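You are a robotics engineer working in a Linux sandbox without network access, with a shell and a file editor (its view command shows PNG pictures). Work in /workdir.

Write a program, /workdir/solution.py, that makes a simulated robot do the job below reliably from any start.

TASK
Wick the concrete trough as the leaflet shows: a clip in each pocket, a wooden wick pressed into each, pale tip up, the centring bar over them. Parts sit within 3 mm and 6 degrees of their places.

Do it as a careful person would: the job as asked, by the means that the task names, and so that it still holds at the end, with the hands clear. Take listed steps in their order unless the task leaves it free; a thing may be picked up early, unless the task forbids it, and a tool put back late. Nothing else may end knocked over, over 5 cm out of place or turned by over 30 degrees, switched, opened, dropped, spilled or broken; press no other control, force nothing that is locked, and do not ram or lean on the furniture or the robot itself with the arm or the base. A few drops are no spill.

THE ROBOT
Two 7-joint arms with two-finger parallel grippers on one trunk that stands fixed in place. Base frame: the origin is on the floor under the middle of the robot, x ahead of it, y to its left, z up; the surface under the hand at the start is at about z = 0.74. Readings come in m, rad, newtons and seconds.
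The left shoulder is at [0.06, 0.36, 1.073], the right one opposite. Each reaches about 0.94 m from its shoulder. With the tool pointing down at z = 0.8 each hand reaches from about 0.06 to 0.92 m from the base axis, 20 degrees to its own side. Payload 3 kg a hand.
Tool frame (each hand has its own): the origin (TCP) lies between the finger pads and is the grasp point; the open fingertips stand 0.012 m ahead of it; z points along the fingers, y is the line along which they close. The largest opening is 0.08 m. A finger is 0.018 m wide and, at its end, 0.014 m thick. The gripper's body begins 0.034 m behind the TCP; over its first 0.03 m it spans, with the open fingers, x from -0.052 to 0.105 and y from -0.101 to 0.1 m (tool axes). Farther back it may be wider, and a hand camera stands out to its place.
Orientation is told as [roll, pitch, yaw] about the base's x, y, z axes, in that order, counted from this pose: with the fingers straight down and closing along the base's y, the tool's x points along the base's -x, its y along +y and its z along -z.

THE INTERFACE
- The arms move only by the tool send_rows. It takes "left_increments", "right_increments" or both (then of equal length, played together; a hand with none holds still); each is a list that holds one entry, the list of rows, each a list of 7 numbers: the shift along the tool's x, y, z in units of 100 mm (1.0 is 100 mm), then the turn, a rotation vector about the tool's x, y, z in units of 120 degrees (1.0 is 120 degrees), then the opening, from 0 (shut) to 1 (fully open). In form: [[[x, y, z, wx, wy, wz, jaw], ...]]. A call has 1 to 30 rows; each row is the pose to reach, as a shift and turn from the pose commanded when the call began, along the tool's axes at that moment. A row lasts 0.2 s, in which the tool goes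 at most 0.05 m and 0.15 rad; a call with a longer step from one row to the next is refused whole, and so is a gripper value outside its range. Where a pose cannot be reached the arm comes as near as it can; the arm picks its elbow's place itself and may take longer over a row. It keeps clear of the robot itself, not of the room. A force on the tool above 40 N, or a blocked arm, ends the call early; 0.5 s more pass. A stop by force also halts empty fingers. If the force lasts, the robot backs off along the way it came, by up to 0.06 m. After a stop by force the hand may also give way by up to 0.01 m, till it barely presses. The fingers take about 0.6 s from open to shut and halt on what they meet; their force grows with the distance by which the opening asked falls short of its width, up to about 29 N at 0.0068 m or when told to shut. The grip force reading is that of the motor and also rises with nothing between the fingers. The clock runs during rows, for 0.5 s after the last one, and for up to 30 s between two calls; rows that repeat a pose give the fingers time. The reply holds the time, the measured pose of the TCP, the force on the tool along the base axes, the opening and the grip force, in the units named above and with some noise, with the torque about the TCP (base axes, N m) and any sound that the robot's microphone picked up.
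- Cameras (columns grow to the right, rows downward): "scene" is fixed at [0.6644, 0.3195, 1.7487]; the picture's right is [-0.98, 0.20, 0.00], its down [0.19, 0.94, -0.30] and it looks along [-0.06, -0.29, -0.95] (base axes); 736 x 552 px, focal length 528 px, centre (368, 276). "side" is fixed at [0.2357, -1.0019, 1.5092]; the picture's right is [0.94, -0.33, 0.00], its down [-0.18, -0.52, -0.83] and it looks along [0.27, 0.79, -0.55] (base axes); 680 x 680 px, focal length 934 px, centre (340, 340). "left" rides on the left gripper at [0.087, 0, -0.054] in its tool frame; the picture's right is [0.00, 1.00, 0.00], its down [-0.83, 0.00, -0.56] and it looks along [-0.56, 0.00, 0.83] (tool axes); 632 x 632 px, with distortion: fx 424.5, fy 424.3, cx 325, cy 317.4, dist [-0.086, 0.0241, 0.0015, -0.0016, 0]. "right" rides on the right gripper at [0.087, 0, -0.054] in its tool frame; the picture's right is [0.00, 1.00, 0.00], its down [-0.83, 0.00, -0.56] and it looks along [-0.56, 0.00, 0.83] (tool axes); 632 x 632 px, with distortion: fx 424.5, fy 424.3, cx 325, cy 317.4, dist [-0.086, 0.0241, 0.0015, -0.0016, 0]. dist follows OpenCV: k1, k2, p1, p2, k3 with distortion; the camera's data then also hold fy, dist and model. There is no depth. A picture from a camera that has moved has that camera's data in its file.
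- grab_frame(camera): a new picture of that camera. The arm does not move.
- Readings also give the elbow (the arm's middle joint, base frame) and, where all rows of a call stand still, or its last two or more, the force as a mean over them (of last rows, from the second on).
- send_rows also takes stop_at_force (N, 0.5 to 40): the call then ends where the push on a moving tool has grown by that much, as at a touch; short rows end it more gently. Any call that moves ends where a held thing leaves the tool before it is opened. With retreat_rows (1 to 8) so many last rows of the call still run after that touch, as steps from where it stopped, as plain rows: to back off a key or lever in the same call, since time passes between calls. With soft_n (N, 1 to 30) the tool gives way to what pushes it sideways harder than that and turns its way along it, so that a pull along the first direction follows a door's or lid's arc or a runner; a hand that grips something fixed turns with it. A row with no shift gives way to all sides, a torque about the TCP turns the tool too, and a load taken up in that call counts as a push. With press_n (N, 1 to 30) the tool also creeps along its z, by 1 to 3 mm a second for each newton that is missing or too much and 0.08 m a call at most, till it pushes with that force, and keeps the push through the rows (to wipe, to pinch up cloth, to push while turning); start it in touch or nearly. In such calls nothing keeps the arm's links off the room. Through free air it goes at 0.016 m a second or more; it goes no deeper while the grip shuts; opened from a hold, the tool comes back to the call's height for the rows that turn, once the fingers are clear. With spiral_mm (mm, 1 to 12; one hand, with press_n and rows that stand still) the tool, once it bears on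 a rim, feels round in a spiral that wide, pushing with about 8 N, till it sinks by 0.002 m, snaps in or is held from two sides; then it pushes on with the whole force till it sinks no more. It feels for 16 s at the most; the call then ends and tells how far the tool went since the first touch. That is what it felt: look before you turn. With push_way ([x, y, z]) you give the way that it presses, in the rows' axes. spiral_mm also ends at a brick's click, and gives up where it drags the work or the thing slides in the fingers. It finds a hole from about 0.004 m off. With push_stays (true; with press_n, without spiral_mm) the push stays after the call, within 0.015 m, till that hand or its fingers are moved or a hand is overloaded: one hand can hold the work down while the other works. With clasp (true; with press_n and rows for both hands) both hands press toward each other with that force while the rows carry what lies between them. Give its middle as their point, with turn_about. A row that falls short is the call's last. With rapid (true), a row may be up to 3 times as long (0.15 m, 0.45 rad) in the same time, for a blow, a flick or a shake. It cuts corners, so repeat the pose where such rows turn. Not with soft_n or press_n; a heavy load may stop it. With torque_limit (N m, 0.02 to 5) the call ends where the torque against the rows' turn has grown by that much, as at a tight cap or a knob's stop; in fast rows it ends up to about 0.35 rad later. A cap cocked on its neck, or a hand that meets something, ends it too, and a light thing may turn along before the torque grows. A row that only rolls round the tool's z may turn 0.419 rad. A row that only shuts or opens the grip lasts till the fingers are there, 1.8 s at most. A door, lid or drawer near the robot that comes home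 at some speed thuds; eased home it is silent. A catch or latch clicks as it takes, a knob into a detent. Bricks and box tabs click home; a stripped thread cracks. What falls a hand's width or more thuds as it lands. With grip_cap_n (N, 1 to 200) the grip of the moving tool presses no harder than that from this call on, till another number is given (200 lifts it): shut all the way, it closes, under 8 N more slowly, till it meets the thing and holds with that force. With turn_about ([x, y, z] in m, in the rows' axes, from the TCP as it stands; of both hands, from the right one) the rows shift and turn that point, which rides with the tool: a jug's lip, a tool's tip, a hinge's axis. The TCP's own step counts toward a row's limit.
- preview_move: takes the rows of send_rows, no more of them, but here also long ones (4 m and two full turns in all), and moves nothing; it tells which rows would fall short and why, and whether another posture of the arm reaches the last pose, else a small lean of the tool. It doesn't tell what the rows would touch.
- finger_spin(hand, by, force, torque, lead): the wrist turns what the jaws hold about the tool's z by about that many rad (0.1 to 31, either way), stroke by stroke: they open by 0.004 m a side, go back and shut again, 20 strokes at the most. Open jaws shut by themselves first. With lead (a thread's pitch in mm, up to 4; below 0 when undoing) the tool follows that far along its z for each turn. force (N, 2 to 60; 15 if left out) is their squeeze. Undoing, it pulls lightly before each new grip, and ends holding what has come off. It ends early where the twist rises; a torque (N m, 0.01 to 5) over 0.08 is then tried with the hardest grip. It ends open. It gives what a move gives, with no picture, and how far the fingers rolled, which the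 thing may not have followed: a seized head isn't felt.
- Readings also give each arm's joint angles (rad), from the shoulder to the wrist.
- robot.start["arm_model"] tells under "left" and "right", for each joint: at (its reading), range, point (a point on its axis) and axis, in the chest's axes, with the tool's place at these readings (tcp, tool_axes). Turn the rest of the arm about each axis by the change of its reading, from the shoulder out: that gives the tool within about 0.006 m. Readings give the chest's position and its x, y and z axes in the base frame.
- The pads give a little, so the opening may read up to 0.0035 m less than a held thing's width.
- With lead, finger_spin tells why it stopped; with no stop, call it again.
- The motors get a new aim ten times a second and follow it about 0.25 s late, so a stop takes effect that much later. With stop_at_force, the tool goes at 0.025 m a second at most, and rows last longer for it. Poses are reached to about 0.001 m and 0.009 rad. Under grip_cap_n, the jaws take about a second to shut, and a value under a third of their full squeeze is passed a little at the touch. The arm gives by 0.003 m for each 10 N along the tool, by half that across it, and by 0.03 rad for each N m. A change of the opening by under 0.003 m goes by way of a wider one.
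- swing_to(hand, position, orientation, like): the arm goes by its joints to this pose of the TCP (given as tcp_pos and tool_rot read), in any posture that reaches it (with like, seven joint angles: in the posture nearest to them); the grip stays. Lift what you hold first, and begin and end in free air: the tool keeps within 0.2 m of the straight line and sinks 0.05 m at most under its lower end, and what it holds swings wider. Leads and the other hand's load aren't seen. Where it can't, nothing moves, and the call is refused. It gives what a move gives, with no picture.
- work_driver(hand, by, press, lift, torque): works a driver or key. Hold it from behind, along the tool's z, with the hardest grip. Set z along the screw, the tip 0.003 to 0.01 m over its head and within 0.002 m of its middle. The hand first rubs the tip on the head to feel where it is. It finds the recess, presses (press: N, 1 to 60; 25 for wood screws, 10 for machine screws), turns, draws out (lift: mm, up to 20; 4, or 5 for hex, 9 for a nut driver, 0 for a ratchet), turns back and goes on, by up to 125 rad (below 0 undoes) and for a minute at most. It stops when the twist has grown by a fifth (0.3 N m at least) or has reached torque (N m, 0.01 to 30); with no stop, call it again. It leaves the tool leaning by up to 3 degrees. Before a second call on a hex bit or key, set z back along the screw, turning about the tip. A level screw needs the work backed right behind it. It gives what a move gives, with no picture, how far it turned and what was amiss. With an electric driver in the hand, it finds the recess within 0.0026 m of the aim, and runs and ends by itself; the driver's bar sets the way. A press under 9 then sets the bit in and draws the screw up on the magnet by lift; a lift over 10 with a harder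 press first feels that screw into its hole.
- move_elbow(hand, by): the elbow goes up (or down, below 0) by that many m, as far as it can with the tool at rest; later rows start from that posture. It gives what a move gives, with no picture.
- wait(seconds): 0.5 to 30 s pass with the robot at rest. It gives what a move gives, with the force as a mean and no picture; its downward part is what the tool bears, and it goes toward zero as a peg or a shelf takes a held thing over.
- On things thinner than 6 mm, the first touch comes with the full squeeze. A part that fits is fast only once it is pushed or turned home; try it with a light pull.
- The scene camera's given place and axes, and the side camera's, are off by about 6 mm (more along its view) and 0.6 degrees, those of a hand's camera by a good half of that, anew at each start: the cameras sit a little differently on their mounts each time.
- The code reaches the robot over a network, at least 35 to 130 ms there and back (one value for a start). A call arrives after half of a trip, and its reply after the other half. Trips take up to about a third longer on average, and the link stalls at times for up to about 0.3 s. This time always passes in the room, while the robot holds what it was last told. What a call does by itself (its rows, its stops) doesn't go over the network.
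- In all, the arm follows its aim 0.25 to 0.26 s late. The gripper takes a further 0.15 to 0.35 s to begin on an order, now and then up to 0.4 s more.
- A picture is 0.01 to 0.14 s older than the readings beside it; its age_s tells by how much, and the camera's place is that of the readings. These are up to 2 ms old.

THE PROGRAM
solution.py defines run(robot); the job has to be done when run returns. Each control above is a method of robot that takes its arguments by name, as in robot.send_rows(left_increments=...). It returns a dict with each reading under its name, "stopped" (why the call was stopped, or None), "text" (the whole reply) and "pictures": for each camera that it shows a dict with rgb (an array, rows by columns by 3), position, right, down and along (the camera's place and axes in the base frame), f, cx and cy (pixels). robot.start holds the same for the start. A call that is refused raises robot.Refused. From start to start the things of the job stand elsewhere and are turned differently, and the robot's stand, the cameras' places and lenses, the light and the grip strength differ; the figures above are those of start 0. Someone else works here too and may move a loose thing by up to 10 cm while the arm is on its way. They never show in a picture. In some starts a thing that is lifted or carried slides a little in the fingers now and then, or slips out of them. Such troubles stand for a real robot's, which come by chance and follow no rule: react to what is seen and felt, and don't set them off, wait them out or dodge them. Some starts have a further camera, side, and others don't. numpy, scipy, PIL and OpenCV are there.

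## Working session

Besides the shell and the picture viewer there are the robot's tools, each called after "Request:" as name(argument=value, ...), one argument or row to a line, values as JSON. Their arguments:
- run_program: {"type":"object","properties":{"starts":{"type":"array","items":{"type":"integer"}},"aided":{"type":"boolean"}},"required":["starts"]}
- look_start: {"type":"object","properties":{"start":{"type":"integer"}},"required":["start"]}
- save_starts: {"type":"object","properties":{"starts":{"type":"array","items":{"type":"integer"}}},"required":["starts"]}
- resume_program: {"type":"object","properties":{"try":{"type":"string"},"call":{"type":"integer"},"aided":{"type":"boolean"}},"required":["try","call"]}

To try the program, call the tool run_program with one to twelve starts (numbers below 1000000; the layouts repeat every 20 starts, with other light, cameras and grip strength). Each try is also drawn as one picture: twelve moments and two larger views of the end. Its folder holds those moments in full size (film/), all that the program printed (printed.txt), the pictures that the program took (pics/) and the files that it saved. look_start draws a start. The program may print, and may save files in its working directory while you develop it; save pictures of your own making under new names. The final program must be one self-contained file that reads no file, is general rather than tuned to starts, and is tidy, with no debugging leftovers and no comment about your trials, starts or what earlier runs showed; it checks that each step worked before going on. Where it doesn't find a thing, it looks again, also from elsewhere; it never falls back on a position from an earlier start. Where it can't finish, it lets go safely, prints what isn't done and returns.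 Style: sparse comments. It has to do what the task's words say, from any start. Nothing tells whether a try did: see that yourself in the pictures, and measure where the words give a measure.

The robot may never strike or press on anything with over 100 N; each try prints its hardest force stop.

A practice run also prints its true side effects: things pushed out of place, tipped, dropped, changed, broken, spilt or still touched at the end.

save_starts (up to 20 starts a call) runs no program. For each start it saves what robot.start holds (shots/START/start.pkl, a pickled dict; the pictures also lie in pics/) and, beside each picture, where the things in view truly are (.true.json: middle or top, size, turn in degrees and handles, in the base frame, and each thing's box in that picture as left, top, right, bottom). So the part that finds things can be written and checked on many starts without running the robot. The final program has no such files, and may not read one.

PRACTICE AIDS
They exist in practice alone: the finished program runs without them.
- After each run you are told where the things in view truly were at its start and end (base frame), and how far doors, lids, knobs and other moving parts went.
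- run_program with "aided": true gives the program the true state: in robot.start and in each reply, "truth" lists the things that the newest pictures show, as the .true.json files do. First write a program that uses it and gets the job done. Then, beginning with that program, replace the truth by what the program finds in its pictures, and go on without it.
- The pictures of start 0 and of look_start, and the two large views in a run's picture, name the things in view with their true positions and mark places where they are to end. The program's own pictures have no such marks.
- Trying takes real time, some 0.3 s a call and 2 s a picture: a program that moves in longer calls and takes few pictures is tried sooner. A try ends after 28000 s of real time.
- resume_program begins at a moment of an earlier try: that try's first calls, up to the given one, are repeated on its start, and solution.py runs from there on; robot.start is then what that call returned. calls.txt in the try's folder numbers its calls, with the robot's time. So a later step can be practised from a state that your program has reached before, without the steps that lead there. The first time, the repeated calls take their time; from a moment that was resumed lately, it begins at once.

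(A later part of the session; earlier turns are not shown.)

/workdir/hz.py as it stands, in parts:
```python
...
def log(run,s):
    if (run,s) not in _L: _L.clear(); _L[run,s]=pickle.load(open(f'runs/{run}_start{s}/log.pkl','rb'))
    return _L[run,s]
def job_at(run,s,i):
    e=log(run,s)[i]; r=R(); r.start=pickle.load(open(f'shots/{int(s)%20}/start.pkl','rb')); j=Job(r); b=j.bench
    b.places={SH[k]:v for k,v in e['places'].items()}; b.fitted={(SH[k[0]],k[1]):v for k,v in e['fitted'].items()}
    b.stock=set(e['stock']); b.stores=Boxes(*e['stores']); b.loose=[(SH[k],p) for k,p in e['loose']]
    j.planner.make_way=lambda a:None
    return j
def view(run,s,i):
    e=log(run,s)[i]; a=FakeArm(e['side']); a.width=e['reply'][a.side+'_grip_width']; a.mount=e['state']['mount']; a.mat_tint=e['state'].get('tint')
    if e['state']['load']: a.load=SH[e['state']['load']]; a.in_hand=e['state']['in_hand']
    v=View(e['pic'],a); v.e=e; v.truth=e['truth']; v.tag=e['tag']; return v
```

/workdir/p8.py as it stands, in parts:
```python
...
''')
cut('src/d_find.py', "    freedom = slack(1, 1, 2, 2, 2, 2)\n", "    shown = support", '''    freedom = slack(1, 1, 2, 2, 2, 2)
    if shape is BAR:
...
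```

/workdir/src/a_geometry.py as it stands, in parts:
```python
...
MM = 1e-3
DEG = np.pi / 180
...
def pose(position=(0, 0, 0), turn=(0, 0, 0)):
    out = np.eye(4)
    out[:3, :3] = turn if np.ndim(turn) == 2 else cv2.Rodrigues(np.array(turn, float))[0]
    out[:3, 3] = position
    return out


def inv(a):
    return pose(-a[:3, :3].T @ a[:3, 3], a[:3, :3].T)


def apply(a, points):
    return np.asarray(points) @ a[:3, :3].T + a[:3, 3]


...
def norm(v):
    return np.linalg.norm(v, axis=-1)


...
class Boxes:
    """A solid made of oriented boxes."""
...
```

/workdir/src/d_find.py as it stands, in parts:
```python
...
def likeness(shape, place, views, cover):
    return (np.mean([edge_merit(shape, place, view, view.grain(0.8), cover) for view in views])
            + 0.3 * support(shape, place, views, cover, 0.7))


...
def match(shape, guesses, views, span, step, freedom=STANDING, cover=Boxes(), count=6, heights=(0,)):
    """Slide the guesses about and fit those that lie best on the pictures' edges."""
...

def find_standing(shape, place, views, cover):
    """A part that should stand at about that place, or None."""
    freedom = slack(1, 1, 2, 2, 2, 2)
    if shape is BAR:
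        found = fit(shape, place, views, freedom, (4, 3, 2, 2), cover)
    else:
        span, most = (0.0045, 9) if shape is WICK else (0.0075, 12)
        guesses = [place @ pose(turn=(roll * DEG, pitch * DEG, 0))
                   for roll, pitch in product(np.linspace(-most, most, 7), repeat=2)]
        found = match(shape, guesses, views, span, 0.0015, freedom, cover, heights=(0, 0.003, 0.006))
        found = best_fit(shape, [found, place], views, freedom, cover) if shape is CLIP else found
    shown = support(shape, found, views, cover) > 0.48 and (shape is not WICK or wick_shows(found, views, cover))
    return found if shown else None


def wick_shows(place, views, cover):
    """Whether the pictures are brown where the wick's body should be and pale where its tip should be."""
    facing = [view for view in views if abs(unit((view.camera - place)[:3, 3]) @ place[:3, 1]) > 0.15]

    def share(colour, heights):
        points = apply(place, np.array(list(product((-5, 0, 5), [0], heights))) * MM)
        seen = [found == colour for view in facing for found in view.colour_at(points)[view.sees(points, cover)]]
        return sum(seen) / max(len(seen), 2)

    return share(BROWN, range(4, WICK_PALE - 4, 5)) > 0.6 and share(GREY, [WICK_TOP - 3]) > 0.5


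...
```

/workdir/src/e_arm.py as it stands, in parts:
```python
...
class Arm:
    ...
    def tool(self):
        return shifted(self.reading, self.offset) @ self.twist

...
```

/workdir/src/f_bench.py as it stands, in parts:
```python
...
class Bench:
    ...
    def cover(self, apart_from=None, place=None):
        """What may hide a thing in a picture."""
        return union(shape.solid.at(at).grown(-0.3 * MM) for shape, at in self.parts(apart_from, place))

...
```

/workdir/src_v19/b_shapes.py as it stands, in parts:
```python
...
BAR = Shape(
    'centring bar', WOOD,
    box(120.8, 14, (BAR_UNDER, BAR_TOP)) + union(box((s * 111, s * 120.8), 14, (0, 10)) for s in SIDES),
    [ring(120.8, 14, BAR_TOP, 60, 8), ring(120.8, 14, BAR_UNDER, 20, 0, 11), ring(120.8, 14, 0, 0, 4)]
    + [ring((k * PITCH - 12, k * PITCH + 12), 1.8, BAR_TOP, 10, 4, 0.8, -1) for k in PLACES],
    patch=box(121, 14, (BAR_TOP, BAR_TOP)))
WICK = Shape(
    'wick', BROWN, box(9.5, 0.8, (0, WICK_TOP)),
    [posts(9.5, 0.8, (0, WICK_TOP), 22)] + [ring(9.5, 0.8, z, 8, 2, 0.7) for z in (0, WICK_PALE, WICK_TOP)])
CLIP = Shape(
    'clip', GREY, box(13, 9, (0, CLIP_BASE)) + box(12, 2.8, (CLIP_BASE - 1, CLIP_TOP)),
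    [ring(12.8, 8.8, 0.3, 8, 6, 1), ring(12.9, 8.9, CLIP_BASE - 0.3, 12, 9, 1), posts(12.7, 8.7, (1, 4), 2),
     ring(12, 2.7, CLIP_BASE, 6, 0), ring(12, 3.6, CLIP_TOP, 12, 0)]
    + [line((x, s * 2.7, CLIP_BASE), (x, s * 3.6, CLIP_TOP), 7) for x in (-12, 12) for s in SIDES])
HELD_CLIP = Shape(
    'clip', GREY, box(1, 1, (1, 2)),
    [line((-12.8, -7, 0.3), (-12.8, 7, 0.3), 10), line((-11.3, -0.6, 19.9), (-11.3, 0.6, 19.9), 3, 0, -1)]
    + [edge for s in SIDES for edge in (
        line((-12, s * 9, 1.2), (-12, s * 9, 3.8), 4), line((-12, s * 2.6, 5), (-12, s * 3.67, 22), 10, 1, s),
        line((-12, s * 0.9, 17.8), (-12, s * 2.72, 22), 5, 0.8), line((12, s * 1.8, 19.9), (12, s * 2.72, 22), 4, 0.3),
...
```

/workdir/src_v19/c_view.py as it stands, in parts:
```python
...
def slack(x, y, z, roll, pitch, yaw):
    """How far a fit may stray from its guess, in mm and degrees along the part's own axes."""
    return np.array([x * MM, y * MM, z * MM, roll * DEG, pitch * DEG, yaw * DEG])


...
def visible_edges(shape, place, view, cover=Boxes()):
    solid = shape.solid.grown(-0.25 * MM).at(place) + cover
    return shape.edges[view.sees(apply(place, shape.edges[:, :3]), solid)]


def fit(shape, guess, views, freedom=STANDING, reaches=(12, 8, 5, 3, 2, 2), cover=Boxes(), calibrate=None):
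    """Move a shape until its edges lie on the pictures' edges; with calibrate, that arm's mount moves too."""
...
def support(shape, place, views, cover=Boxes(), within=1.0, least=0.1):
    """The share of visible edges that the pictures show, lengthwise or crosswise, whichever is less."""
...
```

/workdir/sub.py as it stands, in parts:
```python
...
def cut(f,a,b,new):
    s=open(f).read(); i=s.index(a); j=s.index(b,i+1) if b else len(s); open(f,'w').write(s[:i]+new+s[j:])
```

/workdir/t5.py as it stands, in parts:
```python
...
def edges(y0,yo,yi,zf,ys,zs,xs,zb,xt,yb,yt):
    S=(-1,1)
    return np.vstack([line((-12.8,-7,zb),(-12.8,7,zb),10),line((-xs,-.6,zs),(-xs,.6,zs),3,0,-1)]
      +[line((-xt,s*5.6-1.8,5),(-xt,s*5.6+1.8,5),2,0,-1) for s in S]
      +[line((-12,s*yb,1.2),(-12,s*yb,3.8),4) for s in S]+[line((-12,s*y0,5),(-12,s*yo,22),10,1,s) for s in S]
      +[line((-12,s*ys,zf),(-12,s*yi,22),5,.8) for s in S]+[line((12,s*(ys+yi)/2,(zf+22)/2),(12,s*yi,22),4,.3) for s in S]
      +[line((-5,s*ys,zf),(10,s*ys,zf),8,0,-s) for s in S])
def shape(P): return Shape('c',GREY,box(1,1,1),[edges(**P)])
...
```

```bash
cd /workdir && cat src/h_job.py; cat dbg.py
```

```text
# ---------------------------------------------------------------- the job

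# Per part, in mm: how far it sinks from where it first meets its seat, how far short of home it counts as
# having entered, and the offsets to try.
Fitting = namedtuple('Fitting', 'depth entered offsets')
FITTING = {
    CLIP: Fitting(FLOOR - POCKET_FLOOR, 9, [(0, 0), (0, 0), (1.5, 0), (-1.5, 0)]),
    WICK: Fitting(CLIP_TOP - CLIP_BASE, 13, [(0, 0), (0, 1.5), (0, -1.5), (0, 3), (0, -3)]),
    BAR: Fitting(SEAT_HEIGHT[WICK] + WICK_TOP - RIM, 25,
                 [(0, 0), (0, 0), (0, 0.8), (0, -0.8), (1.5, 0), (-1.5, 0), (0, 1.6), (0, -1.6)]),
}
# x, y and yaw of the left hand for looking over the table; the right hand mirrors them.
OUTLOOKS = [(0.4, 0.2, 0), (0.66, 0.3, -0.6), (0.66, 0.36, 0.5), (0.7, 0.56, 0)]
FURTHER_OUTLOOKS = [(0.55, 0.05, -1.2), (0.6, 0.1, 0.3), (0.45, 0.4, 0.6)]
TOUCH, PRESS = 3, 10
MOST_STEPS, MOST_SETBACKS = 90, 25


class Job:
    def __init__(self, robot):
        self.robot = robot
        self.arms = [Arm(robot, 'right'), Arm(robot, 'left')]
        self.bench = Bench()
        self.planner = Planner(self.bench, self.arms)
        self.outlooks = OUTLOOKS
        self.surveyed, self.checked = False, True
        self.astray, self.trail = False, []
        self.attempt, self.cramped = None, []
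        self.reseated = []

    # moving and looking

    def go(self, arm, goals, opening=OPEN):
        """Move one hand while the other is out of the way; an empty one takes that opening once it is clear."""
        self.planner.make_way(arm)
        if not arm.load and opening != arm.opening:
            if distance(arm.aim, self.bench.raised(arm, arm.aim)) > 0.005:
                arm.follow([self.bench.raised(arm, arm.aim)])
            arm.opening = opening
        self.bench.move(arm, goals)

    def look(self, arm):
        view = arm.look()
        self.bench.notice(view)
        for shape in self.bench.moved:
            raise Setback(f'the {shape.name} is not where it was')
        return view

    def look_at(self, arm, point, span, yaws=None):
        self.go(arm, self.bench.vantages(arm, point, span, yaws))
        return self.look(arm)

    def look_around(self, point, span, again=False):
        """Three views of a point, aslant to the trough; again, from other sides."""
        arm = self.nearest_arm(point)
        if again:
            yaws = [[arm.easy_yaw(point) + turn] for turn in (-1.8, 0, 1.8)]
        else:
            along = heading(self.bench.places[TROUGH][:3, 0])
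            yaws = [[along + turn, along + turn + np.pi] for turn in (0.6, 1.57, 2.5)]
        return [self.look_at(arm, point, span, choice) for choice in yaws]

    def nearest_arm(self, point):
        return min(self.arms, key=lambda arm: norm(point - arm.shoulder) - 0.15 * arm.busy)

    def middle_of(self, shape):
        return apply(self.bench.places[shape], shape.middle)

    def measure(self, shape, views):
        bench = self.bench
        guess = levelled(bench.places[shape])
        cover = bench.cover(shape, guess)
        place = fit(shape, guess, views, cover=cover)
        if support(shape, place, views, cover, 1.5) < 0.7:
            place = match(shape, turned(guess, 3, 1), views, 0.012, 0.002, cover=cover)
        if support(shape, place, views, cover, 1.5) < 0.45:
            bench.moved.add(shape)
            raise Setback(f'the {shape.name} is not where it was')
        bench.places[shape] = place
        return place

    def measure_sides(self, view):
        """Under the bar only the long walls of the trough show."""
        bench = self.bench
        place = fit(TROUGH_SIDES, bench.places[TROUGH], [view], slack(0.01, 5, 0.3, 0.1, 0.05, 2), (8, 5, 3, 2, 2))
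        if support(TROUGH_SIDES, place, [view], within=1.5) < 0.5:
            bench.moved.add(TROUGH)
            raise Setback('the trough is not where it was')
        bench.places[TROUGH] = place

    def measure_load(self, arm, view):
        """Find the part in the fingers, where it may have slid or turned."""
        def slid(xs, zs, turns):
            return [view.tool @ pose((x * MM, 0, z * MM), (0, turn * DEG, 0)) @ arm.in_hand
                    for x, z, turn in product(xs, zs, turns)]

        shape, reaches = arm.load, (4, 3, 2, 2)
        if shape is CLIP:
            shape, guesses, freedom = HELD_CLIP, slid(range(-4, 5), (-2, 0, 2, 4), [0]), slack(2, 0.5, 1, 1, 1, 1)
        elif shape is BAR:
            guesses, freedom = slid((-4, 0, 4), [0], (-4, 0, 4)), slack(3, 1, 3, 0.3, 3, 2)
            reaches = (12, 8, 5, 3, 2, 2)
        elif arm.grasp.width > 0.01:
            guesses, freedom = slid([0], [0], range(-16, 17, 2)), slack(0.5, 1, 1, 3, 2, 1)
        else:
            guesses, freedom = slid([0], [0], [0]), slack(0.5, 0.5, 0.3, 0.5, 0.3, 0.3)
        view.load, cover = Boxes(), self.bench.cover()
        place = best_fit(shape, guesses, [view], freedom, cover, reaches)
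        if support(shape, place, [view], cover) > 0.45:
            arm.in_hand = inv(view.tool) @ place

    # finding the large things

    def survey(self):
        """Look over the whole table; from the second time on, from more sides."""
        bench, views = self.bench, []
        for arm in self.arms:
            outlooks = [tool_pose((x, arm.sign * y, 1.15), arm.sign * yaw) for x, y, yaw in self.outlooks]
            for tool in outlooks + [arm.rest]:
                self.go(arm, [tool, arm.rest])
                views.append(arm.look())
        self.outlooks = OUTLOOKS + FURTHER_OUTLOOKS
        for shapes in ([LEAFLET, TROUGH], [LEAFLET, TROUGH, BLOCK]):
            for shape in shapes:
                place = find_large(shape, views)
                if place is None:
                    raise Setback(f'the {shape.name} was not found')
                bench.places[shape] = nearest_way(levelled(place), bench.places.get(shape, place))
            for arm in self.arms:
                if not arm.calibrated:
                    self.calibrate(arm)
        bench.places.pop(BAR, None)
        bar = find_large(BAR, views) if bench.missing(BAR) and all(arm.load is not BAR for arm in self.arms) else None
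        if bar is not None:
            bench.places[BAR] = levelled(bar)
        bench.stores = find_stores(views, bench.cover().grown(0.008)).grown(0.008)
        bench.moved.clear()
        for view in views:
            bench.notice(view)
        self.surveyed = True

    def calibrate(self, arm):
        trough, middle = self.bench.places[TROUGH], self.middle_of(TROUGH)
        views, places = [], []
        for span, yaw, nod in ((0.26, -1.2, 0), (0.2, -0.5, -0.25), (0.33, 0, 0), (0.24, 0.2, 0.25), (0.22, 1, 0)):
            self.go(arm, self.bench.vantages(arm, middle, span, [heading(middle - arm.shoulder) + arm.sign * yaw], nod))
            views.append(arm.look())
            places.append(match(TROUGH, turned(trough, 3, 1.5), views[-1:], 0.024, 0.002, slack(20, 20, 6, 0.5, 0.5, 5),
                                heights=(-0.007, 0, 0.007)))
            if support(TROUGH, places[-1], views[-1:]) < 0.7:
                raise Setback('the trough is not where it was')
        self.bench.places[TROUGH] = trough = calibrate_mount(arm, TROUGH, views, places)
        arm.calibrated = all(support(TROUGH, trough, [view], within=1.5) > 0.65 for view in views)
        if not arm.calibrated:
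            arm.mount = np.eye(4)
            raise Setback('the views of the trough disagree')

    def seek(self, shape):
        """Find a large thing again that has been moved."""
        bench, point = self.bench, self.middle_of(shape)
        arm = next((arm for arm in self.arms if arm.load), None) or self.nearest_arm(point)
        for span in (0.32, 0.45):
            self.go(arm, bench.vantages(arm, point, span))
            view = arm.look()
            place = find_large(shape, [view])
            if place is not None:
                bench.places[shape] = nearest_way(levelled(place), bench.places[shape])
                bench.moved.discard(shape)
                bench.notice(view)
                return
        self.surveyed = False

    # fetching parts

    def fetch(self, shape):
        bench = self.bench
        loose = [point for kind, point in bench.loose if kind is shape]
        if self.astray:
            self.search(shape, self.trail + loose)
        elif shape is CLIP and loose:
            point = min(loose, key=lambda p: norm(p - self.middle_of(TROUGH)))
            self.astray, self.trail = True, [point]
            views = self.look_around(point, 0.19)
            place = find_clip(views, [point], bench.cover())
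            if place is None:
                bench.loose = [spot for spot in bench.loose if norm(spot[1] - point) > 0.02]
                raise Setback('the clip is not where it was')
            self.collect(CLIP, place)
        elif shape is WICK and bench.stock:
            self.fetch_from_block()
        elif shape is BAR and BAR in bench.places:
            point = self.middle_of(BAR)
            self.collect(BAR, self.measure(BAR, [self.look_at(self.nearest_arm(point), point, 0.24)]))
        else:
            self.search(shape, loose + self.trail + [self.middle_of(s) for s in bench.places if s is not LEAFLET])

    def fetch_from_block(self):
        bench = self.bench
        point, along = apply(bench.places[BLOCK], (0, 0, 0.04)), heading(bench.places[BLOCK][:3, 0])
        views = [self.look_at(self.nearest_arm(point), point, 0.2, [along + side * np.pi / 2 for side in SIDES])]
        block = self.measure(BLOCK, views)
        bench.stock = {k for k in bench.stock if find_standing(WICK, block_seat(block, k), views, BLOCK.solid.at(block)) is not None}
        if not bench.stock:
            raise Setback('no wick shows in the block')
        plan = self.planner.to_seat(WICK, [block_seat(block, k) for k in bench.stock], WORKING_GRASPS[WICK])
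        plan = plan or self.planner.aside(WICK, block_seat(block, min(bench.stock)))
        if not plan:
            raise Setback('no hand reaches the wicks')
        k = min(bench.stock, key=lambda k: distance(block_seat(block, k), plan.place))
        self.take(WICK, plan, lambda view, _: block_seat(self.measure(BLOCK, [view]), k))
        bench.stock.discard(k)
        self.lift(plan.arm)

    def search(self, shape, points):
        """Look for a part about those points, at first from near, then from higher up and from other sides."""
        bench, near = self.bench, 0.3 if shape is BAR else 0.22
        points = [point for i, point in enumerate(points) if all(norm((point - p)[:2]) > 0.06 for p in points[:i])]
        for again, point in product((False, True), points):
            point = np.r_[point[:2], TABLE + 0.02]
            views = self.look_around(point, 0.3 if again else near, again)
            place = bench.find(shape, views, point, 0.2 if again or shape is not CLIP else 0.105)
            if place is not None and (again or norm((apply(place, shape.middle) - point)[:2]) > 0.05):
                point = apply(place, shape.middle)
                views = self.look_around(point, near, again)
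                place = bench.find(shape, views, point, 0.2 if shape is BAR else 0.06)
            if place is None:
                continue
            self.astray, self.trail = True, [apply(place, shape.middle)] + self.trail
            k = bench.seat_under(shape, place)
            if k is not None:
                bench.fitted[shape, k] = nearest_way(inv(self.measure(TROUGH, views)) @ place, np.eye(4))
                self.astray, self.checked = False, False
            elif shape is BAR and lean(place) < 3 * DEG and place[2, 3] < TABLE + 0.003:
                bench.places[BAR], self.astray = levelled(place), False
            else:
                self.collect(shape, place)
            return
        self.astray, self.surveyed = False, False
        raise Setback(f'the {shape.name} was not found')

    def collect(self, shape, place):
        """Pick up a part for its seat, or else to put it where it can be gripped for that."""
        cover = self.bench.cover(shape, place)

        def locate(view, guess):
            found = match(shape, [guess], [view], 0.004, 0.001, slack(1, 1, 1, 0.3, 0.3, 1), cover)
            if support(shape, found, [view], cover) > 0.4:
                return found
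            if (view.colour_at(apply(guess, (shape.edges[:, :3] + shape.middle) / 2)) == MAT).mean() > 0.3:
                raise Setback(f'the {shape.name} is not where it was')
            return guess

        plan = self.checked and self.planner.to_seat(shape, [place], WORKING_GRASPS[shape])
        plan = plan or self.planner.aside(shape, place)
        if not plan:
            return self.drag(shape, place)
        self.take(shape, plan, locate)
        self.bench.places.pop(shape, None)
        self.bench.loose = [spot for spot in self.bench.loose if norm((spot[1] - apply(place, shape.middle))[:2]) > 0.02]
        self.lift(plan.arm)

    def drag(self, shape, place):
        found = self.planner.drag(shape, place)
        if not found:
            raise Setback(f'the fingers cannot get at the {shape.name}')
        arm, tool, shift = found
        self.attempt = arm, tool
        self.go(arm, [self.bench.raised(arm, tool)], 0)
        arm.feel(shifted(tool, 0.005 * UP), TOUCH)
        if arm.feel(shifted(tool, -0.02 * UP), TOUCH, 1.2 * MM):
            arm.wipe(shift)
        self.lift(arm)

    def take(self, shape, plan, locate):
        """Grip a part; locate(view, guess) gives its place in a new picture."""
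        arm, grasp, place, _ = plan
        tool = pick_pose(place, grasp)
        self.attempt = arm, tool
        up = unit(UP - tool[2, 1] * tool[:3, 1])
        self.go(arm, [self.bench.raised(arm, shifted(tool, 0.05 * up))], grasp.opening)
        if abs(arm.width - grasp.opening) > MM:
            arm.set_jaws(grasp.opening)
        for height, step in ((0.035 if shape is WICK else 0.022, 0.005), (0, 0.003)):
            place = locate(self.look(arm), place)
            tool = pick_pose(place, grasp)
            arm.ease_to(shifted(tool, height * up), step=step)
        if grasp.skims:
            arm.feel(shifted(tool, -8 * MM * up), TOUCH, 0.5 * MM)
        self.grip(arm, shape, grasp, tool)

    def grip(self, arm, shape, grasp, tool):
        in_hand = shifted(inv(grasp.hold), (inv(arm.tool) @ tool)[:3, 3] * (1, 0, 1))
        arm.set_jaws(0, grasp.squeeze)
        if arm.width < grasp.width / 2 or abs(arm.width - grasp.width) > 3 * MM and not grasp.rough:
            arm.set_jaws(grasp.opening)
            raise Setback(f'the {shape.name} was not gripped')
        arm.load, arm.grasp, arm.in_hand = shape, grasp, nearest_way(in_hand, TOOL_DOWN)
        self.astray, self.trail, self.attempt = False, [apply(arm.held, shape.middle)], None

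    def lift(self, arm):
        arm.ease_to(shifted(arm.aim, 0.025 * UP), PRESS)

    # putting parts down

    def deliver(self, arm):
< truncated lines 306-349 >
... step=step)
            self.grip(arm, shape, grasp._replace(rights=not grasp.works), place @ grasp.hold)
            giver.let_go()
            giver.ease_to(giver.aim @ pose(-0.035 * UP), PRESS)
        finally:
            arm.follow([arm.aim @ pose(-0.06 * UP), clear])
        arm.unwind()

    def insert(self, arm, goal):
        bench, shape, fitting = self.bench, arm.load, FITTING[arm.load]
        k = min(bench.missing(shape), key=lambda k: distance(bench.target(shape, k), goal))
        above = (fitting.depth + 8) * MM * UP

        def home(offset=(0, 0)):
            return nearest_way(bench.target(shape, k), goal) @ pose(np.array([*offset, 0]) * MM) @ inv(arm.in_hand)

        def sight():
            view = self.look(arm)
            if shape is BAR:
                self.measure_sides(view)
            else:
                self.measure(TROUGH, [view])
            self.measure_load(arm, view)

        self.attempt = arm, home()
        if shape is BAR:
            self.measure(TROUGH, [self.look_at(arm, self.middle_of(TROUGH), 0.2, [arm.yaw(home())])])
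        self.go(arm, [bench.raised(arm, home())])
        sight()
        arm.ease_to(shifted(home(), above))
        for offset in fitting.offsets:
            sight()
            tool = home(offset)
            arm.ease_to(shifted(tool, above))
            arm.feel(shifted(tool, -4 * MM * UP), TOUCH, 1.2 * MM)
            if (arm.tool - tool)[2, 3] < fitting.entered * MM and self.press_home(arm, tool, k):
                return
            arm.ease_to(shifted(tool, above), PRESS)
        arm.grasp, self.checked = arm.grasp._replace(works=False), not bench.fitted
        raise Setback(f'the {shape.name} does not go in')

    def press_home(self, arm, tool, k):
        """Press an entered part down and leave it there. A wick stays in any case, since its clip now grips it."""
        shape = arm.load
        if shape is WICK:
            arm.feel(shifted(tool, -6 * MM * UP), PRESS, 0.8 * MM)
        elif (arm.tool - tool)[2, 3] > 2 * MM:
            arm.feel_round()
            if (arm.tool - tool)[2, 3] > 2 * MM:
                return False
        self.bench.fitted[shape, k] = seat(shape, k)
        self.checked, self.attempt = False, None
        arm.let_go()
        self.lift(arm)
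        return True

    def reseat(self, shape, k):
        """Grip a part that sits askew, straighten it and press it home. A wick beside its clip is lifted out."""
        bench, at = self.bench, self.bench.fitted[shape, k]
        self.reseated.append((shape, k))
        plan = self.planner.to_seat(shape, [bench.places[TROUGH] @ at], WORKING_GRASPS[shape], [k])
        if plan:
            arm = plan.arm
            self.take(shape, plan, lambda view, _: self.measure(TROUGH, [view]) @ at if shape is WICK else plan.place)
            del bench.fitted[shape, k]
            if shape is WICK and abs(apply(at, 0.01 * UP)[1]) > 2.5 * MM:
                return self.lift(arm)
            tool = nearest_way(bench.places[TROUGH] @ seat(shape, k), arm.held) @ inv(arm.in_hand)
            arm.feel(shifted(tool, max((arm.tool - tool)[2, 3], MM) * UP), PRESS, 0.5 * MM)
            self.press_home(arm, tool, k)

    def inspect(self):
        """Measure what stands in the trough; a part that shows from no side counts as lost."""
        bench, unseen = self.bench, list(self.bench.fitted)
        for again in (False, True):
            views = self.look_around(apply(bench.places[TROUGH], (0, 0, 0.04)), 0.2, again)
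            trough = self.measure(TROUGH, views)
            for shape, k in list(unseen):
                place = trough @ bench.fitted[shape, k]
                found = place if shape is CLIP and (WICK, k) in bench.fitted else \
                    find_standing(shape, place, views, bench.cover(shape, place))
                if found is not None:
                    unseen.remove((shape, k))
                    bench.fitted[shape, k] = seat(shape, k) if shape is CLIP else inv(trough) @ found
            if not unseen:
                break
        self.checked = True
        for part in unseen:
            del bench.fitted[part]
            self.astray, self.trail, self.checked = True, [self.middle_of(TROUGH)], part[0] is not WICK

    # the course of the job

    def step(self):
        """Do what is due next; tell whether there was anything."""
        bench = self.bench
        loaded = [arm for arm in self.arms if arm.load]
        wanted = [shape for shape in (CLIP, WICK, BAR) if bench.missing(shape)]
        askew = [part for part in bench.misfits(2.2 * MM, 3.5) if self.reseated.count(part) < 3]
        if self.cramped:
            arm = self.cramped.pop()
            self.go(arm, [arm.rest])
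        elif not self.surveyed:
            self.survey()
        elif bench.moved:
            self.seek(next(iter(bench.moved)))
        elif loaded:
            self.deliver(loaded[0])
        elif self.astray and wanted == [BAR]:
            self.fetch(BAR)
        elif not self.checked:
            self.inspect()
        elif askew:
            self.reseat(*askew[-1])
        elif wanted and bench.missing(BAR):
            self.fetch(wanted[0])
        else:
            return False
        return True

    def work(self):
        setbacks = 0
        for _ in range(MOST_STEPS):
            self.attempt = None
            try:
                if setbacks >= MOST_SETBACKS or not self.step():
                    return
            except (Setback, self.robot.Refused, ValueError) as setback:
                print(f'Setback: {setback}.')
                setbacks += 1
                if isinstance(setback, Cramp):
                    self.cramped.append(setback.arm)
                if isinstance(setback, Slip):
                    hand = max(self.arms, key=lambda arm: distance(arm.tool, arm.rest)).tool[:3, 3]
                    self.astray, self.trail = True, [*np.linspace(hand, self.trail[0], 4), self.middle_of(TROUGH)]
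                    self.checked = self.checked and bool(self.bench.missing(WICK))
                elif self.attempt:
                    self.planner.failed.append(self.attempt)

    def withdraw(self):
        """Set down what is still held and take both hands clear."""
        for arm in sorted(self.arms, key=lambda arm: -distance(arm.tool, arm.rest)):
            for _ in range(3):
                try:
                    if arm.load:
                        arm.grasp = arm.grasp._replace(works=False, rights=False)
                        self.deliver(arm)
                    self.go(arm, [arm.rest])
                    break
                except (Setback, self.robot.Refused):
                    self.bench.moved.clear()

    def report(self):
        bench = self.bench
        undone = [f'{len(bench.missing(shape))} x {shape.name} not in place' for shape in (CLIP, WICK, BAR)
                  if bench.missing(shape)] + [f'a {shape.name} sits askew' for shape, _ in bench.misfits(3 * MM, 6)]
        if not self.checked:
            undone.append('the last part is not checked')
        print('Not done: ' + ', '.join(undone) + '.' if undone else 'The trough is wicked.')


def run(robot):
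    job = Job(robot)
    job.work()
    job.withdraw()
    job.report()


# ======== development wrapper (not part of the final program)
import pickle, time, traceback
_run = run
DROPS = {}; SEED = 0
def run(robot):
    F = open('log.txt', 'w'); LOG = []; S = dict(t=0, where=[], truth=None)
    np.set_printoptions(precision=2, suppress=True, linewidth=200)
    def say(*a): print('%6.1f' % S['t'], *a, file=F); F.flush()
    def six(p): return np.r_[p[:3, 3] / MM, rotvec(p) / DEG]
    globals()['say'] = say
    class Proxy:
        start = robot.start; Refused = robot.Refused; n = 0; last = robot.start
        def __getattr__(s, name):
            def call(**kw):
                s.n += 1; r = getattr(robot, name)(**kw)
                if name == 'grab_frame':
                    c = kw['camera']; S['truth'] = r.get('truth')
                    a = [a for a in S['job'].arms if a.side == c]
                    LOG.append(dict(tag='/'.join(S['where']), side=c, pic=r['pictures'][c], truth=r.get('truth'), call=s.n,
                                    reply={k: v for k, v in s.last.items() if k not in ('pictures', 'truth', 'arm_model')},
                                    state=dict(mount=a[0].mount, tint=a[0].mat_tint, load=a[0].load and a[0].load.name, in_hand=a[0].in_hand) if a else {},
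                                    places={k.name: v for k, v in S['job'].bench.places.items()}, fitted={(k[0].name, k[1]): v for k, v in S['job'].bench.fitted.items()}, stock=set(S['job'].bench.stock), stores=(S['job'].bench.stores.frames, S['job'].bench.stores.halves), loose=[(k.name, p) for k, p in S['job'].bench.loose]))
                    say('#%d pic %d' % (s.n, len(LOG) - 1), c)
                elif name == 'preview_move':
                    if 'short' in r['text']: say('#%d preview' % s.n, r['text'][:200].replace('\n', ' | '))
                elif 'time_s' in r:
                    s.last = r; S['t'] = r['time_s']; sd = 'left' if 'left_increments' in kw or kw.get('hand') == 'left' else 'right'
                    heard = [l[-110:] for l in r['text'].split('\n') if 'heard' in l or 'out of reach' in l]
                    say('#%d   .' % s.n, sd[0], len(kw.get(sd + '_increments', [[]])[0]), np.array(r[sd + '_tcp_pos']) * 1e3, 'w%.1f' % (r[sd + '_grip_width'] * 1e3),
                        'e%.1f,%.1f,%.1f' % tuple((r[sd + '_tcp_pos'] + S['goal'][0].offset - S['goal'][1][:3, 3]) / MM), r[sd + '_force'] if norm(np.array(r[sd + '_force'])) > 2 else '', 'q%.1f' % r[sd + '_joint angles'][2], *['%s=%s' % (k[:4], v) for k, v in kw.items() if k in ('stop_at_force', 'hand', 'press_n', 'grip_cap_n')], 'STOP ' + r['stopped'].split(': ', 1)[-1][:24] if r['stopped'] else '', heard or '')
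                return r
            return call
    def wrap_method(cls, name, after=None):
        f = getattr(cls, name, None)
        if f is None: return
        def g(self, *a, **k):
            if cls is Job: S['job'] = self
            if after is None: say('>', name, *[getattr(x, 'name', getattr(x, 'side', '')) for x in a])
            S['where'].append(name); before = after and after(self, None, *a)
            try: r = f(self, *a, **k)
            except Exception as e:
                if not hasattr(e, 'said'): e.said = 1; say('! ', repr(e) if isinstance(e, Setback) else traceback.format_exc())
                raise
            finally: S['where'].pop()
            if after: after(self, before, *a)
            return r
        setattr(cls, name, g)
    def m_load(job, before, arm, view, *a):
        if before is None: return arm.in_hand
        sh = HELD_CLIP if arm.load is CLIP else arm.load; p = view.tool @ arm.in_hand
        t = [np.r_[(np.array(t['centre']) - apply(p, arm.load.middle)) / MM, t['tilt'] - lean(p) / DEG] for t in S['truth'] or [] if arm.load.name in t['name'] and 'block' not in t['name']]
        say('  load', arm.load.name, 'change', six(inv(before) @ arm.in_hand), 'sup %.2f' % support(sh, p, [view]), min(t, key=norm) if t else '')
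    def m_meas(job, before, shape, views):
        if before is None: return job.bench.places[shape]
        say('  meas', shape.name, six(inv(before) @ job.bench.places[shape]), 'sup %.2f' % support(shape, job.bench.places[shape], views, job.bench.cover(shape, before)))
    for n in [n for n in vars(Job) if n not in ('__init__', 'go', 'look', 'look_at', 'look_around', 'fetch_from_block', 'collect', 'grip', 'press_home', 'middle_of', 'lift', 'work', 'nearest_arm', 'measure', 'measure_sides', 'measure_load', 'step') and callable(vars(Job)[n])]: wrap_method(Job, n)
    wrap_method(Job, 'measure_load', m_load); wrap_method(Job, 'measure', m_meas)
    def spy(owner, name, after):
        f = owner[name] if isinstance(owner, dict) else getattr(owner, name)
        def g(*a, **k):
            t = time.process_time(); r = f(*a, **k); after(r, time.process_time() - t, *a); return r
        owner.__setitem__(name, g) if isinstance(owner, dict) else setattr(owner, name, g)
    def vs_truth(shape, p):
        t = [np.r_[(np.array(t['centre']) - apply(p, shape.middle)) / MM, t['tilt']] for t in S['truth'] or [] if t['name'].endswith(shape.name)]
        return min(t, key=lambda x: norm(x[:3])) if t else ''
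    def found(tag, shape, r, dt, views, cover):
        if r is None: return say('  ' + tag, shape.name, 'None')
        say('  ' + tag, shape.name, apply(r, shape.middle) / MM, 'tilt %.0f like %.2f sup %.2f %.0fs' % (lean(r) / DEG, likeness(shape, r, views, cover), support(shape, r, views, cover), dt), vs_truth(shape, r))
    G = globals()
    spy(G, 'find_standing', lambda r, dt, sh, p, v, c: say('  seen', sh.name, *(['None'] if r is None else [six(inv(p) @ r), 'sup %.2f like %.2f' % (support(sh, r, v, c), likeness(sh, r, v, c))])))
    spy(G, 'find_clip', lambda r, dt, v, p, c: found('found', CLIP, r, dt, v, c))
    spy(G, 'find_fallen', lambda r, dt, sh, v, ce, sp, c, kn: found('found', sh, r, dt, v, c))
    spy(Planner, 'transfer', lambda r, dt, *a: say('  plan %.0fs' % dt, *(['None'] if r is None else [r.arm.side, 'w%.0f/%.0f' % (r.grasp.width / MM, r.grasp.opening / MM), r.grasp.hold[:3, 3] / MM, 'lean %.0f>%.0f tilt %.0f' % (tool_lean(r.place @ r.grasp.hold) / DEG, tool_lean(r.goal @ r.grasp.hold) / DEG, lean(r.goal) / DEG), r.goal[:3, 3] / MM, 'works' * r.grasp.works])))
    spy(G, 'match', lambda r, dt, sh, gs, v, *a: S['where'][-1:] == ['hand_over'] and found('offered', sh, r, dt, v, a[3]))
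    _play = Arm.play
    def play(self, poses, **k):
        S['goal'] = (self, poses[-1]); return _play(self, poses, **k)
    Arm.play = play
    if DROPS:
        G['MOST_SETBACKS'] = 12; G['MOST_STEPS'] = 55
        rng = np.random.default_rng(int(abs(sum(robot.start['pictures']['left']['position'])) * 1e7) + SEED)
        todo = {n: (int(rng.integers(0, 3)) if n != 'centring bar' else 0) for n in DROPS}
        _insert = Job.insert
        def insert(self, arm, goal):
            n = arm.load.name
            if n in todo and todo[n] <= (1 if arm.load is BAR else 3) - len(self.bench.missing(arm.load)):
                del todo[n]
                a, b = self.bench.raised(arm, arm.aim), self.bench.raised(arm, goal @ inv(arm.in_hand))
                ps = arm.between(a, b, 0.005, 9); f = min(1, rng.uniform(*DROPS[n]))
                self.go(arm, [ps[int(f * (len(ps) - 1))]]); say('FORCED DROP', n, '%.2f' % f); print('forced', n, '%.2f' % f)
                arm.let_go(); raise Slip('dropped for a test')
            return _insert(self, arm, goal)
        Job.insert = insert
    t0 = time.process_time()
    try: _run(Proxy())
    except Exception: traceback.print_exc(file=F); print(traceback.format_exc()[-150:])
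    print('cpu %.0f s, robot %.0f s, %d pictures' % (time.process_time() - t0, S['t'], len(LOG)))
    pickle.dump(LOG, open('log.pkl', 'wb')); F.close()
```

```bash
cd /workdir && sed -n 303,352p src/h_job.py; cat g17.py; cat hz.py; cat lg.sh ev.sh
```

```text
    # putting parts down

    def deliver(self, arm):
        shape, held = arm.load, arm.grasp._replace(hold=inv(arm.in_hand))
        plan = self.planner.to_seat(shape, [arm.held], [held])
        if plan:
            return self.insert(arm, plan.goal)
        plan = not (held.works and arm.busy) and self.planner.aside(shape, arm.held, held)
        if not plan:
            raise Cramp(arm) if arm.busy else Setback(f'there is no place for the {shape.name}')
        if plan.goal[2, 3] > TRAVEL_HEIGHT:
            return self.hand_over(arm, plan.goal)
        tool = plan.goal @ plan.grasp.hold
        self.planner.failed.append((arm, tool))
        self.go(arm, [self.bench.raised(arm, tool)])
        self.look(arm)
        arm.ease_to(shifted(tool, 0.012 * UP))
        arm.feel(shifted(tool, -0.004 * UP), TOUCH, 1.2 * MM)
        self.astray, self.trail = True, [apply(plan.goal, shape.middle)]
        arm.let_go()
        self.lift(arm)

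    def hand_over(self, giver, goal):
        """Pass a part to the other hand, which grips it from nearer its top."""
        shape, arm, tool = giver.load, self.planner.other(giver), goal @ inv(giver.in_hand)
        grasp = min(takings(shape, giver.grasp._replace(hold=inv(giver.in_hand))),
                    key=lambda grasp: self.planner.taking(arm, shape, goal, grasp))
        self.attempt = giver, tool
        self.go(giver, [tool])
        clear, views = goal @ grasp.hold @ pose(-0.14 * UP), []
        self.bench.move(arm, [clear])
        giver.grasp = giver.grasp._replace(rights=False)
        try:
            arm.opening = OPEN
            for roll in (-0.8, 0.8, 0):
                arm.follow([clear @ pose((0.08 if shape is WICK else 0.04) * UP, roll * UP)])
                views.append(arm.look())
            giver.play([giver.aim])
            cover = hand_solid(giver.tool, giver.width)
            pivots = [giver.tool @ pose(turn=(0, turn * DEG, 0)) @ giver.in_hand @ pose(turn=roll * DEG * UP)
                      for turn, roll in product(range(-21, 22, 3), (-12, 0, 12))]
            place = match(shape, pivots, views, 0.008, 0.002, ANYHOW, cover, 10, np.arange(-4, 5) * 0.002)
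            if support(shape, place, views, cover) < 0.45:
                raise Setback(f'the {shape.name} does not show in the fingers')
            arm.set_jaws(grasp.opening)
            for back, step in ((0.035, 0.005), (0, 0.003)):
                arm.ease_to(place @ grasp.hold @ pose(-back * UP), step=step)
            self.grip(arm, shape, grasp._replace(rights=not grasp.works), place @ grasp.hold)
            giver.let_go()
            giver.ease_to(giver.aim @ pose(-0.035 * UP), PRESS)
from hz import *
np.set_printoptions(precision=1, suppress=True, linewidth=150)
rows=[]
for run,s in [('024',51),('024',71),('024',91)]+[('023',s) for s in (25,29,31,36,37,38,39)]+[('022',s) for s in (22,24,27,32,33,35)]:
    L=log(run,s)
    for i in range(1,len(L)-3):
        if L[i]['tag']=='inspect' and L[i-1]['tag']!='inspect' and (s!=51 or i<80):
            j=job_at(run,s,i); b=j.bench
            if any(k[0] is WICK for k in b.fitted): break
            vs=[view(run,s,k) for k in range(i,i+3)]; T=j.measure(TROUGH,vs)
            for (sh,k),at in b.fitted.items():
                p=T@at; c=b.cover(sh,p); t=time.time(); f=find_standing(sh,p,vs,c)
                if f is None: print(run,s,i,k,'None'); continue
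                d=six(inv(p)@f); r=np.r_[(apply(inv(p)@f,CLIP.middle)-CLIP.middle)/MM,d[3:],100*support(sh,f,vs,c),time.time()-t]; rows.append(r)
                if norm(r[:3])>2.2 or norm(r[3:6])>5: print(run,s,i,k,r)
print(len(rows)); print(np.percentile(rows,[0,2,50,98,100],axis=0))
# offline harness: Job state from a logged picture
from off import *
for f in sorted(glob.glob('src/[e-h]_*.py')): exec(compile(open(f).read(),f,'exec'))
import off
def six(p): return np.r_[p[:3, 3] / MM, rotvec(p) / DEG]
SH={s.name:s for s in(TROUGH,BLOCK,BAR,WICK,CLIP,LEAFLET)}
class R:
    class Refused(Exception): pass
    def preview_move(s,**k): return dict(text='')
_L={}
def log(run,s):
    if (run,s) not in _L: _L.clear(); _L[run,s]=pickle.load(open(f'runs/{run}_start{s}/log.pkl','rb'))
    return _L[run,s]
def job_at(run,s,i):
    e=log(run,s)[i]; r=R(); r.start=pickle.load(open(f'shots/{int(s)%20}/start.pkl','rb')); j=Job(r); b=j.bench
    b.places={SH[k]:v for k,v in e['places'].items()}; b.fitted={(SH[k[0]],k[1]):v for k,v in e['fitted'].items()}
    b.stock=set(e['stock']); b.stores=Boxes(*e['stores']); b.loose=[(SH[k],p) for k,p in e['loose']]
    j.planner.make_way=lambda a:None
    return j
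def view(run,s,i):
    e=log(run,s)[i]; a=FakeArm(e['side']); a.width=e['reply'][a.side+'_grip_width']; a.mount=e['state']['mount']; a.mat_tint=e['state'].get('tint')
    if e['state']['load']: a.load=SH[e['state']['load']]; a.in_hand=e['state']['in_hand']
    v=View(e['pic'],a); v.e=e; v.truth=e['truth']; v.tag=e['tag']; return v
#!/bin/bash
# lg.sh run_start pattern nlines [all]
if [ -z "$4" ]; then awk "/$2/{f=1} f" runs/$1/log.txt | grep -v '   \. ' | awk '/ pic /{p=$4; next} {print $0, (p!=""?"@"p:""); p=""}' | cut -c1-170 | head -$3
else awk "/$2/{f=1} f" runs/$1/log.txt | awk '/ pic /{p=$4; next} {print $0, (p!=""?"@"p:""); p=""}' | tr -s ' ' | cut -c1-170 | head -$3; fi
#!/bin/bash
./lg.sh $1 "${2:-.}" 3000 | grep -E 'FORCED|found|plan|!|drag|offered|reseat|seek|unwind|survey|None' | grep -v 'plan .s None\|preview' | grep -v ' works' | tr -s ' ' | cut -c1-120 | head -${3:-40}
```

View /workdir/start0/pics/000_scene.png

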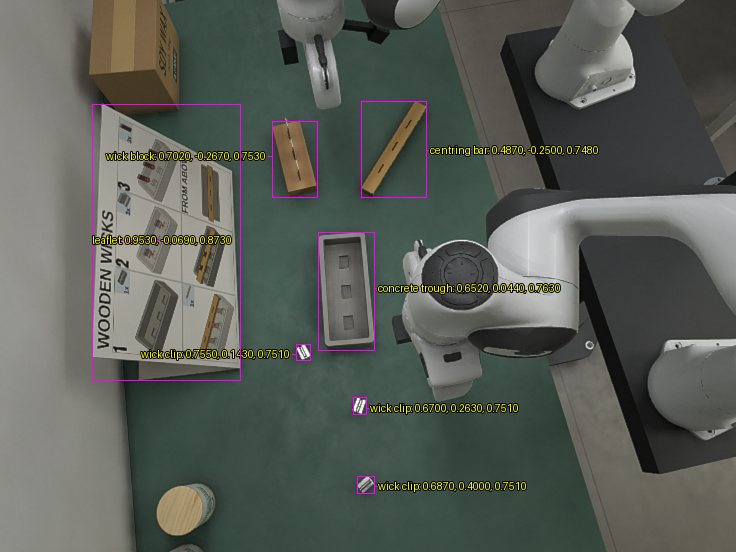

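```bash
cd /workdir && cat > p9.py <<'EOF'
from sub import *
cut('src/d_find.py', 'def find_standing(', 'def wick_shows(', '''def find_standing(shape, place, views, cover):
    """A part that should stand at about that place, or None. A clip beside its place does not count."""
    freedom = slack(1, 1, 2, 2, 2, 2)
    found, shown = fit(shape, place, views, freedom, (4, 3, 2, 2), cover), True
    if shape is not BAR:
        reach, most = (0.0045, 9) if shape is WICK else (0.0075, 12)
        guesses = [place @ pose(turn=(roll * DEG, pitch * DEG, 0))
                   for roll, pitch in product(np.linspace(-most, most, 7), repeat=2)]
        best = match(shape, guesses, views, reach, 0.0015, freedom, cover, heights=(0, 0.003, 0.006))
        if shape is WICK:
            found, shown = best, wick_shows(best, views, cover)
        else:
            best = max(best, found, key=lambda way: likeness(shape, way, views, cover))
            shown = norm(apply(inv(place) @ best, shape.middle)[:2]) < 2.2 * MM
    return found if shown and support(shape, found, views, cover) > 0.5 else None


''')
EOF
cat sub.py; python p9.py; sed -n '/^def find_standing/,/^def wick_shows/p' src/d_find.py; sed -i 's/if norm(r\[:3\])>2.2 or norm(r\[3:6\])>5: print/if r[6]<56: print/' g17.py; time python g17.py
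```

```text
def sub(f,a,b,n=1):
    s=open(f).read(); assert a in s,(f,a); open(f,'w').write(s.replace(a,b) if n==0 else s.replace(a,b,n))
def cut(f,a,b,new):
    s=open(f).read(); i=s.index(a); j=s.index(b,i+1) if b else len(s); open(f,'w').write(s[:i]+new+s[j:])
def find_standing(shape, place, views, cover):
    """A part that should stand at about that place, or None. A clip beside its place does not count."""
    freedom = slack(1, 1, 2, 2, 2, 2)
    found, shown = fit(shape, place, views, freedom, (4, 3, 2, 2), cover), True
    if shape is not BAR:
        reach, most = (0.0045, 9) if shape is WICK else (0.0075, 12)
        guesses = [place @ pose(turn=(roll * DEG, pitch * DEG, 0))
                   for roll, pitch in product(np.linspace(-most, most, 7), repeat=2)]
        best = match(shape, guesses, views, reach, 0.0015, freedom, cover, heights=(0, 0.003, 0.006))
        if shape is WICK:
            found, shown = best, wick_shows(best, views, cover)
        else:
            best = max(best, found, key=lambda way: likeness(shape, way, views, cover))
            shown = norm(apply(inv(place) @ best, shape.middle)[:2]) < 2.2 * MM
    return found if shown and support(shape, found, views, cover) > 0.5 else None


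def wick_shows(place, views, cover):
024 51 75 1 None
97
[[-0.6 -0.8 -1.5 -3.6 -1.8 -1.7 57.3  0.5]
 [-0.6 -0.4 -0.9 -1.2 -1.2 -1.2 60.7  0.5]
 [ 0.   0.1  0.2  0.2  0.1 -0.1 75.2  0.6]
 [ 0.7  0.5  1.4  2.7  1.4  0.8 84.2  1.2]
 [ 0.8  0.5  2.1  3.   1.5  0.8 85.7  1.4]]
real	1m26.160s
user	1m23.063s
sys	0m2.578s
```

```bash
cd /workdir && cat > g18.py <<'EOF'
from hz import *
np.set_printoptions(precision=2, suppress=True, linewidth=150)
rows={}
for run,s in [('024',51),('024',71),('024',91)]+[('023',s) for s in (25,29,31,36,37,38,39)]+[('022',s) for s in (22,24,27,32,33,35)]:
    L=log(run,s); first=True
    for i in range(1,len(L)-1):
        if first and L[i]['tag'].startswith('fetch'): print(run,s,'loose',[(k,(p[:2]*1e3).round().tolist()) for k,p in L[i]['loose']] if len(L[i]['loose'])!=3 else 3); first=False
        if L[i]['tag'].endswith('insert') and L[i]['state']['load']:
            j=job_at(run,s,i); v=view(run,s,i); a=v.arm; sh=HELD_CLIP if a.load is CLIP else a.load
            v.load=Boxes(); p=v.tool@a.in_hand; c=j.bench.cover()
            e=visible_edges(sh,p,v,c); ev=np.bincount(sh.edges[:,3]>0.5); t=np.bincount(e[:,3]>0.5,None,2)/ev
            rows.setdefault(sh.name,[]).append(t)
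            if sh is HELD_CLIP and t.min()<0.6: print(run,s,i,t)
for k,r in rows.items(): print(k,len(r)); print(np.percentile(r,[0,5,25,50,100],axis=0).T)
EOF
time python g18.py
```

```text
024 51 loose [('clip', [687.0, 388.0]), ('clip', [775.0, 184.0]), ('clip', [654.0, 75.0]), ('clip', [407.0, 257.0])]
024 51 73 [0.14 0.  ]
024 51 74 [0. 0.]
024 71 loose 3
024 71 49 [0.03 0.  ]
024 71 50 [0.07 0.  ]
024 71 51 [0. 0.]
024 71 52 [0. 0.]
024 91 loose 3
024 91 54 [0.14 0.  ]
024 91 55 [0. 0.]
024 91 56 [0. 0.]
024 91 57 [0. 0.]
023 25 loose 3
023 29 loose 3
023 31 loose 3
023 36 loose 3
023 37 loose 3
023 37 64 [0.2  0.62]
023 38 loose 3
023 39 loose 3
022 22 loose 3
022 24 loose 3
022 27 loose [('clip', [487.0, 199.0]), ('clip', [659.0, 130.0]), ('clip', [657.0, 59.0]), ('wick', [820.0, -630.0])]
022 32 loose [('clip', [425.0, 240.0]), ('clip', [871.0, 452.0]), ('clip', [669.0, 197.0]), ('clip', [578.0, 100.0])]
022 33 loose 3
022 35 loose 3
clip 106
[[0.   0.01 1.   1.   1.  ]
 [0.   0.   1.   1.   1.  ]]
wick 92
[[0.53 0.56 0.65 0.66 0.85]
 [0.54 0.75 0.79 0.96 1.  ]]
centring bar 42
[[0.42 0.42 0.42 0.42 0.5 ]
 [0.45 0.47 0.55 0.59 0.64]]
real	0m44.148s
user	0m32.247s
sys	0m2.984s
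```

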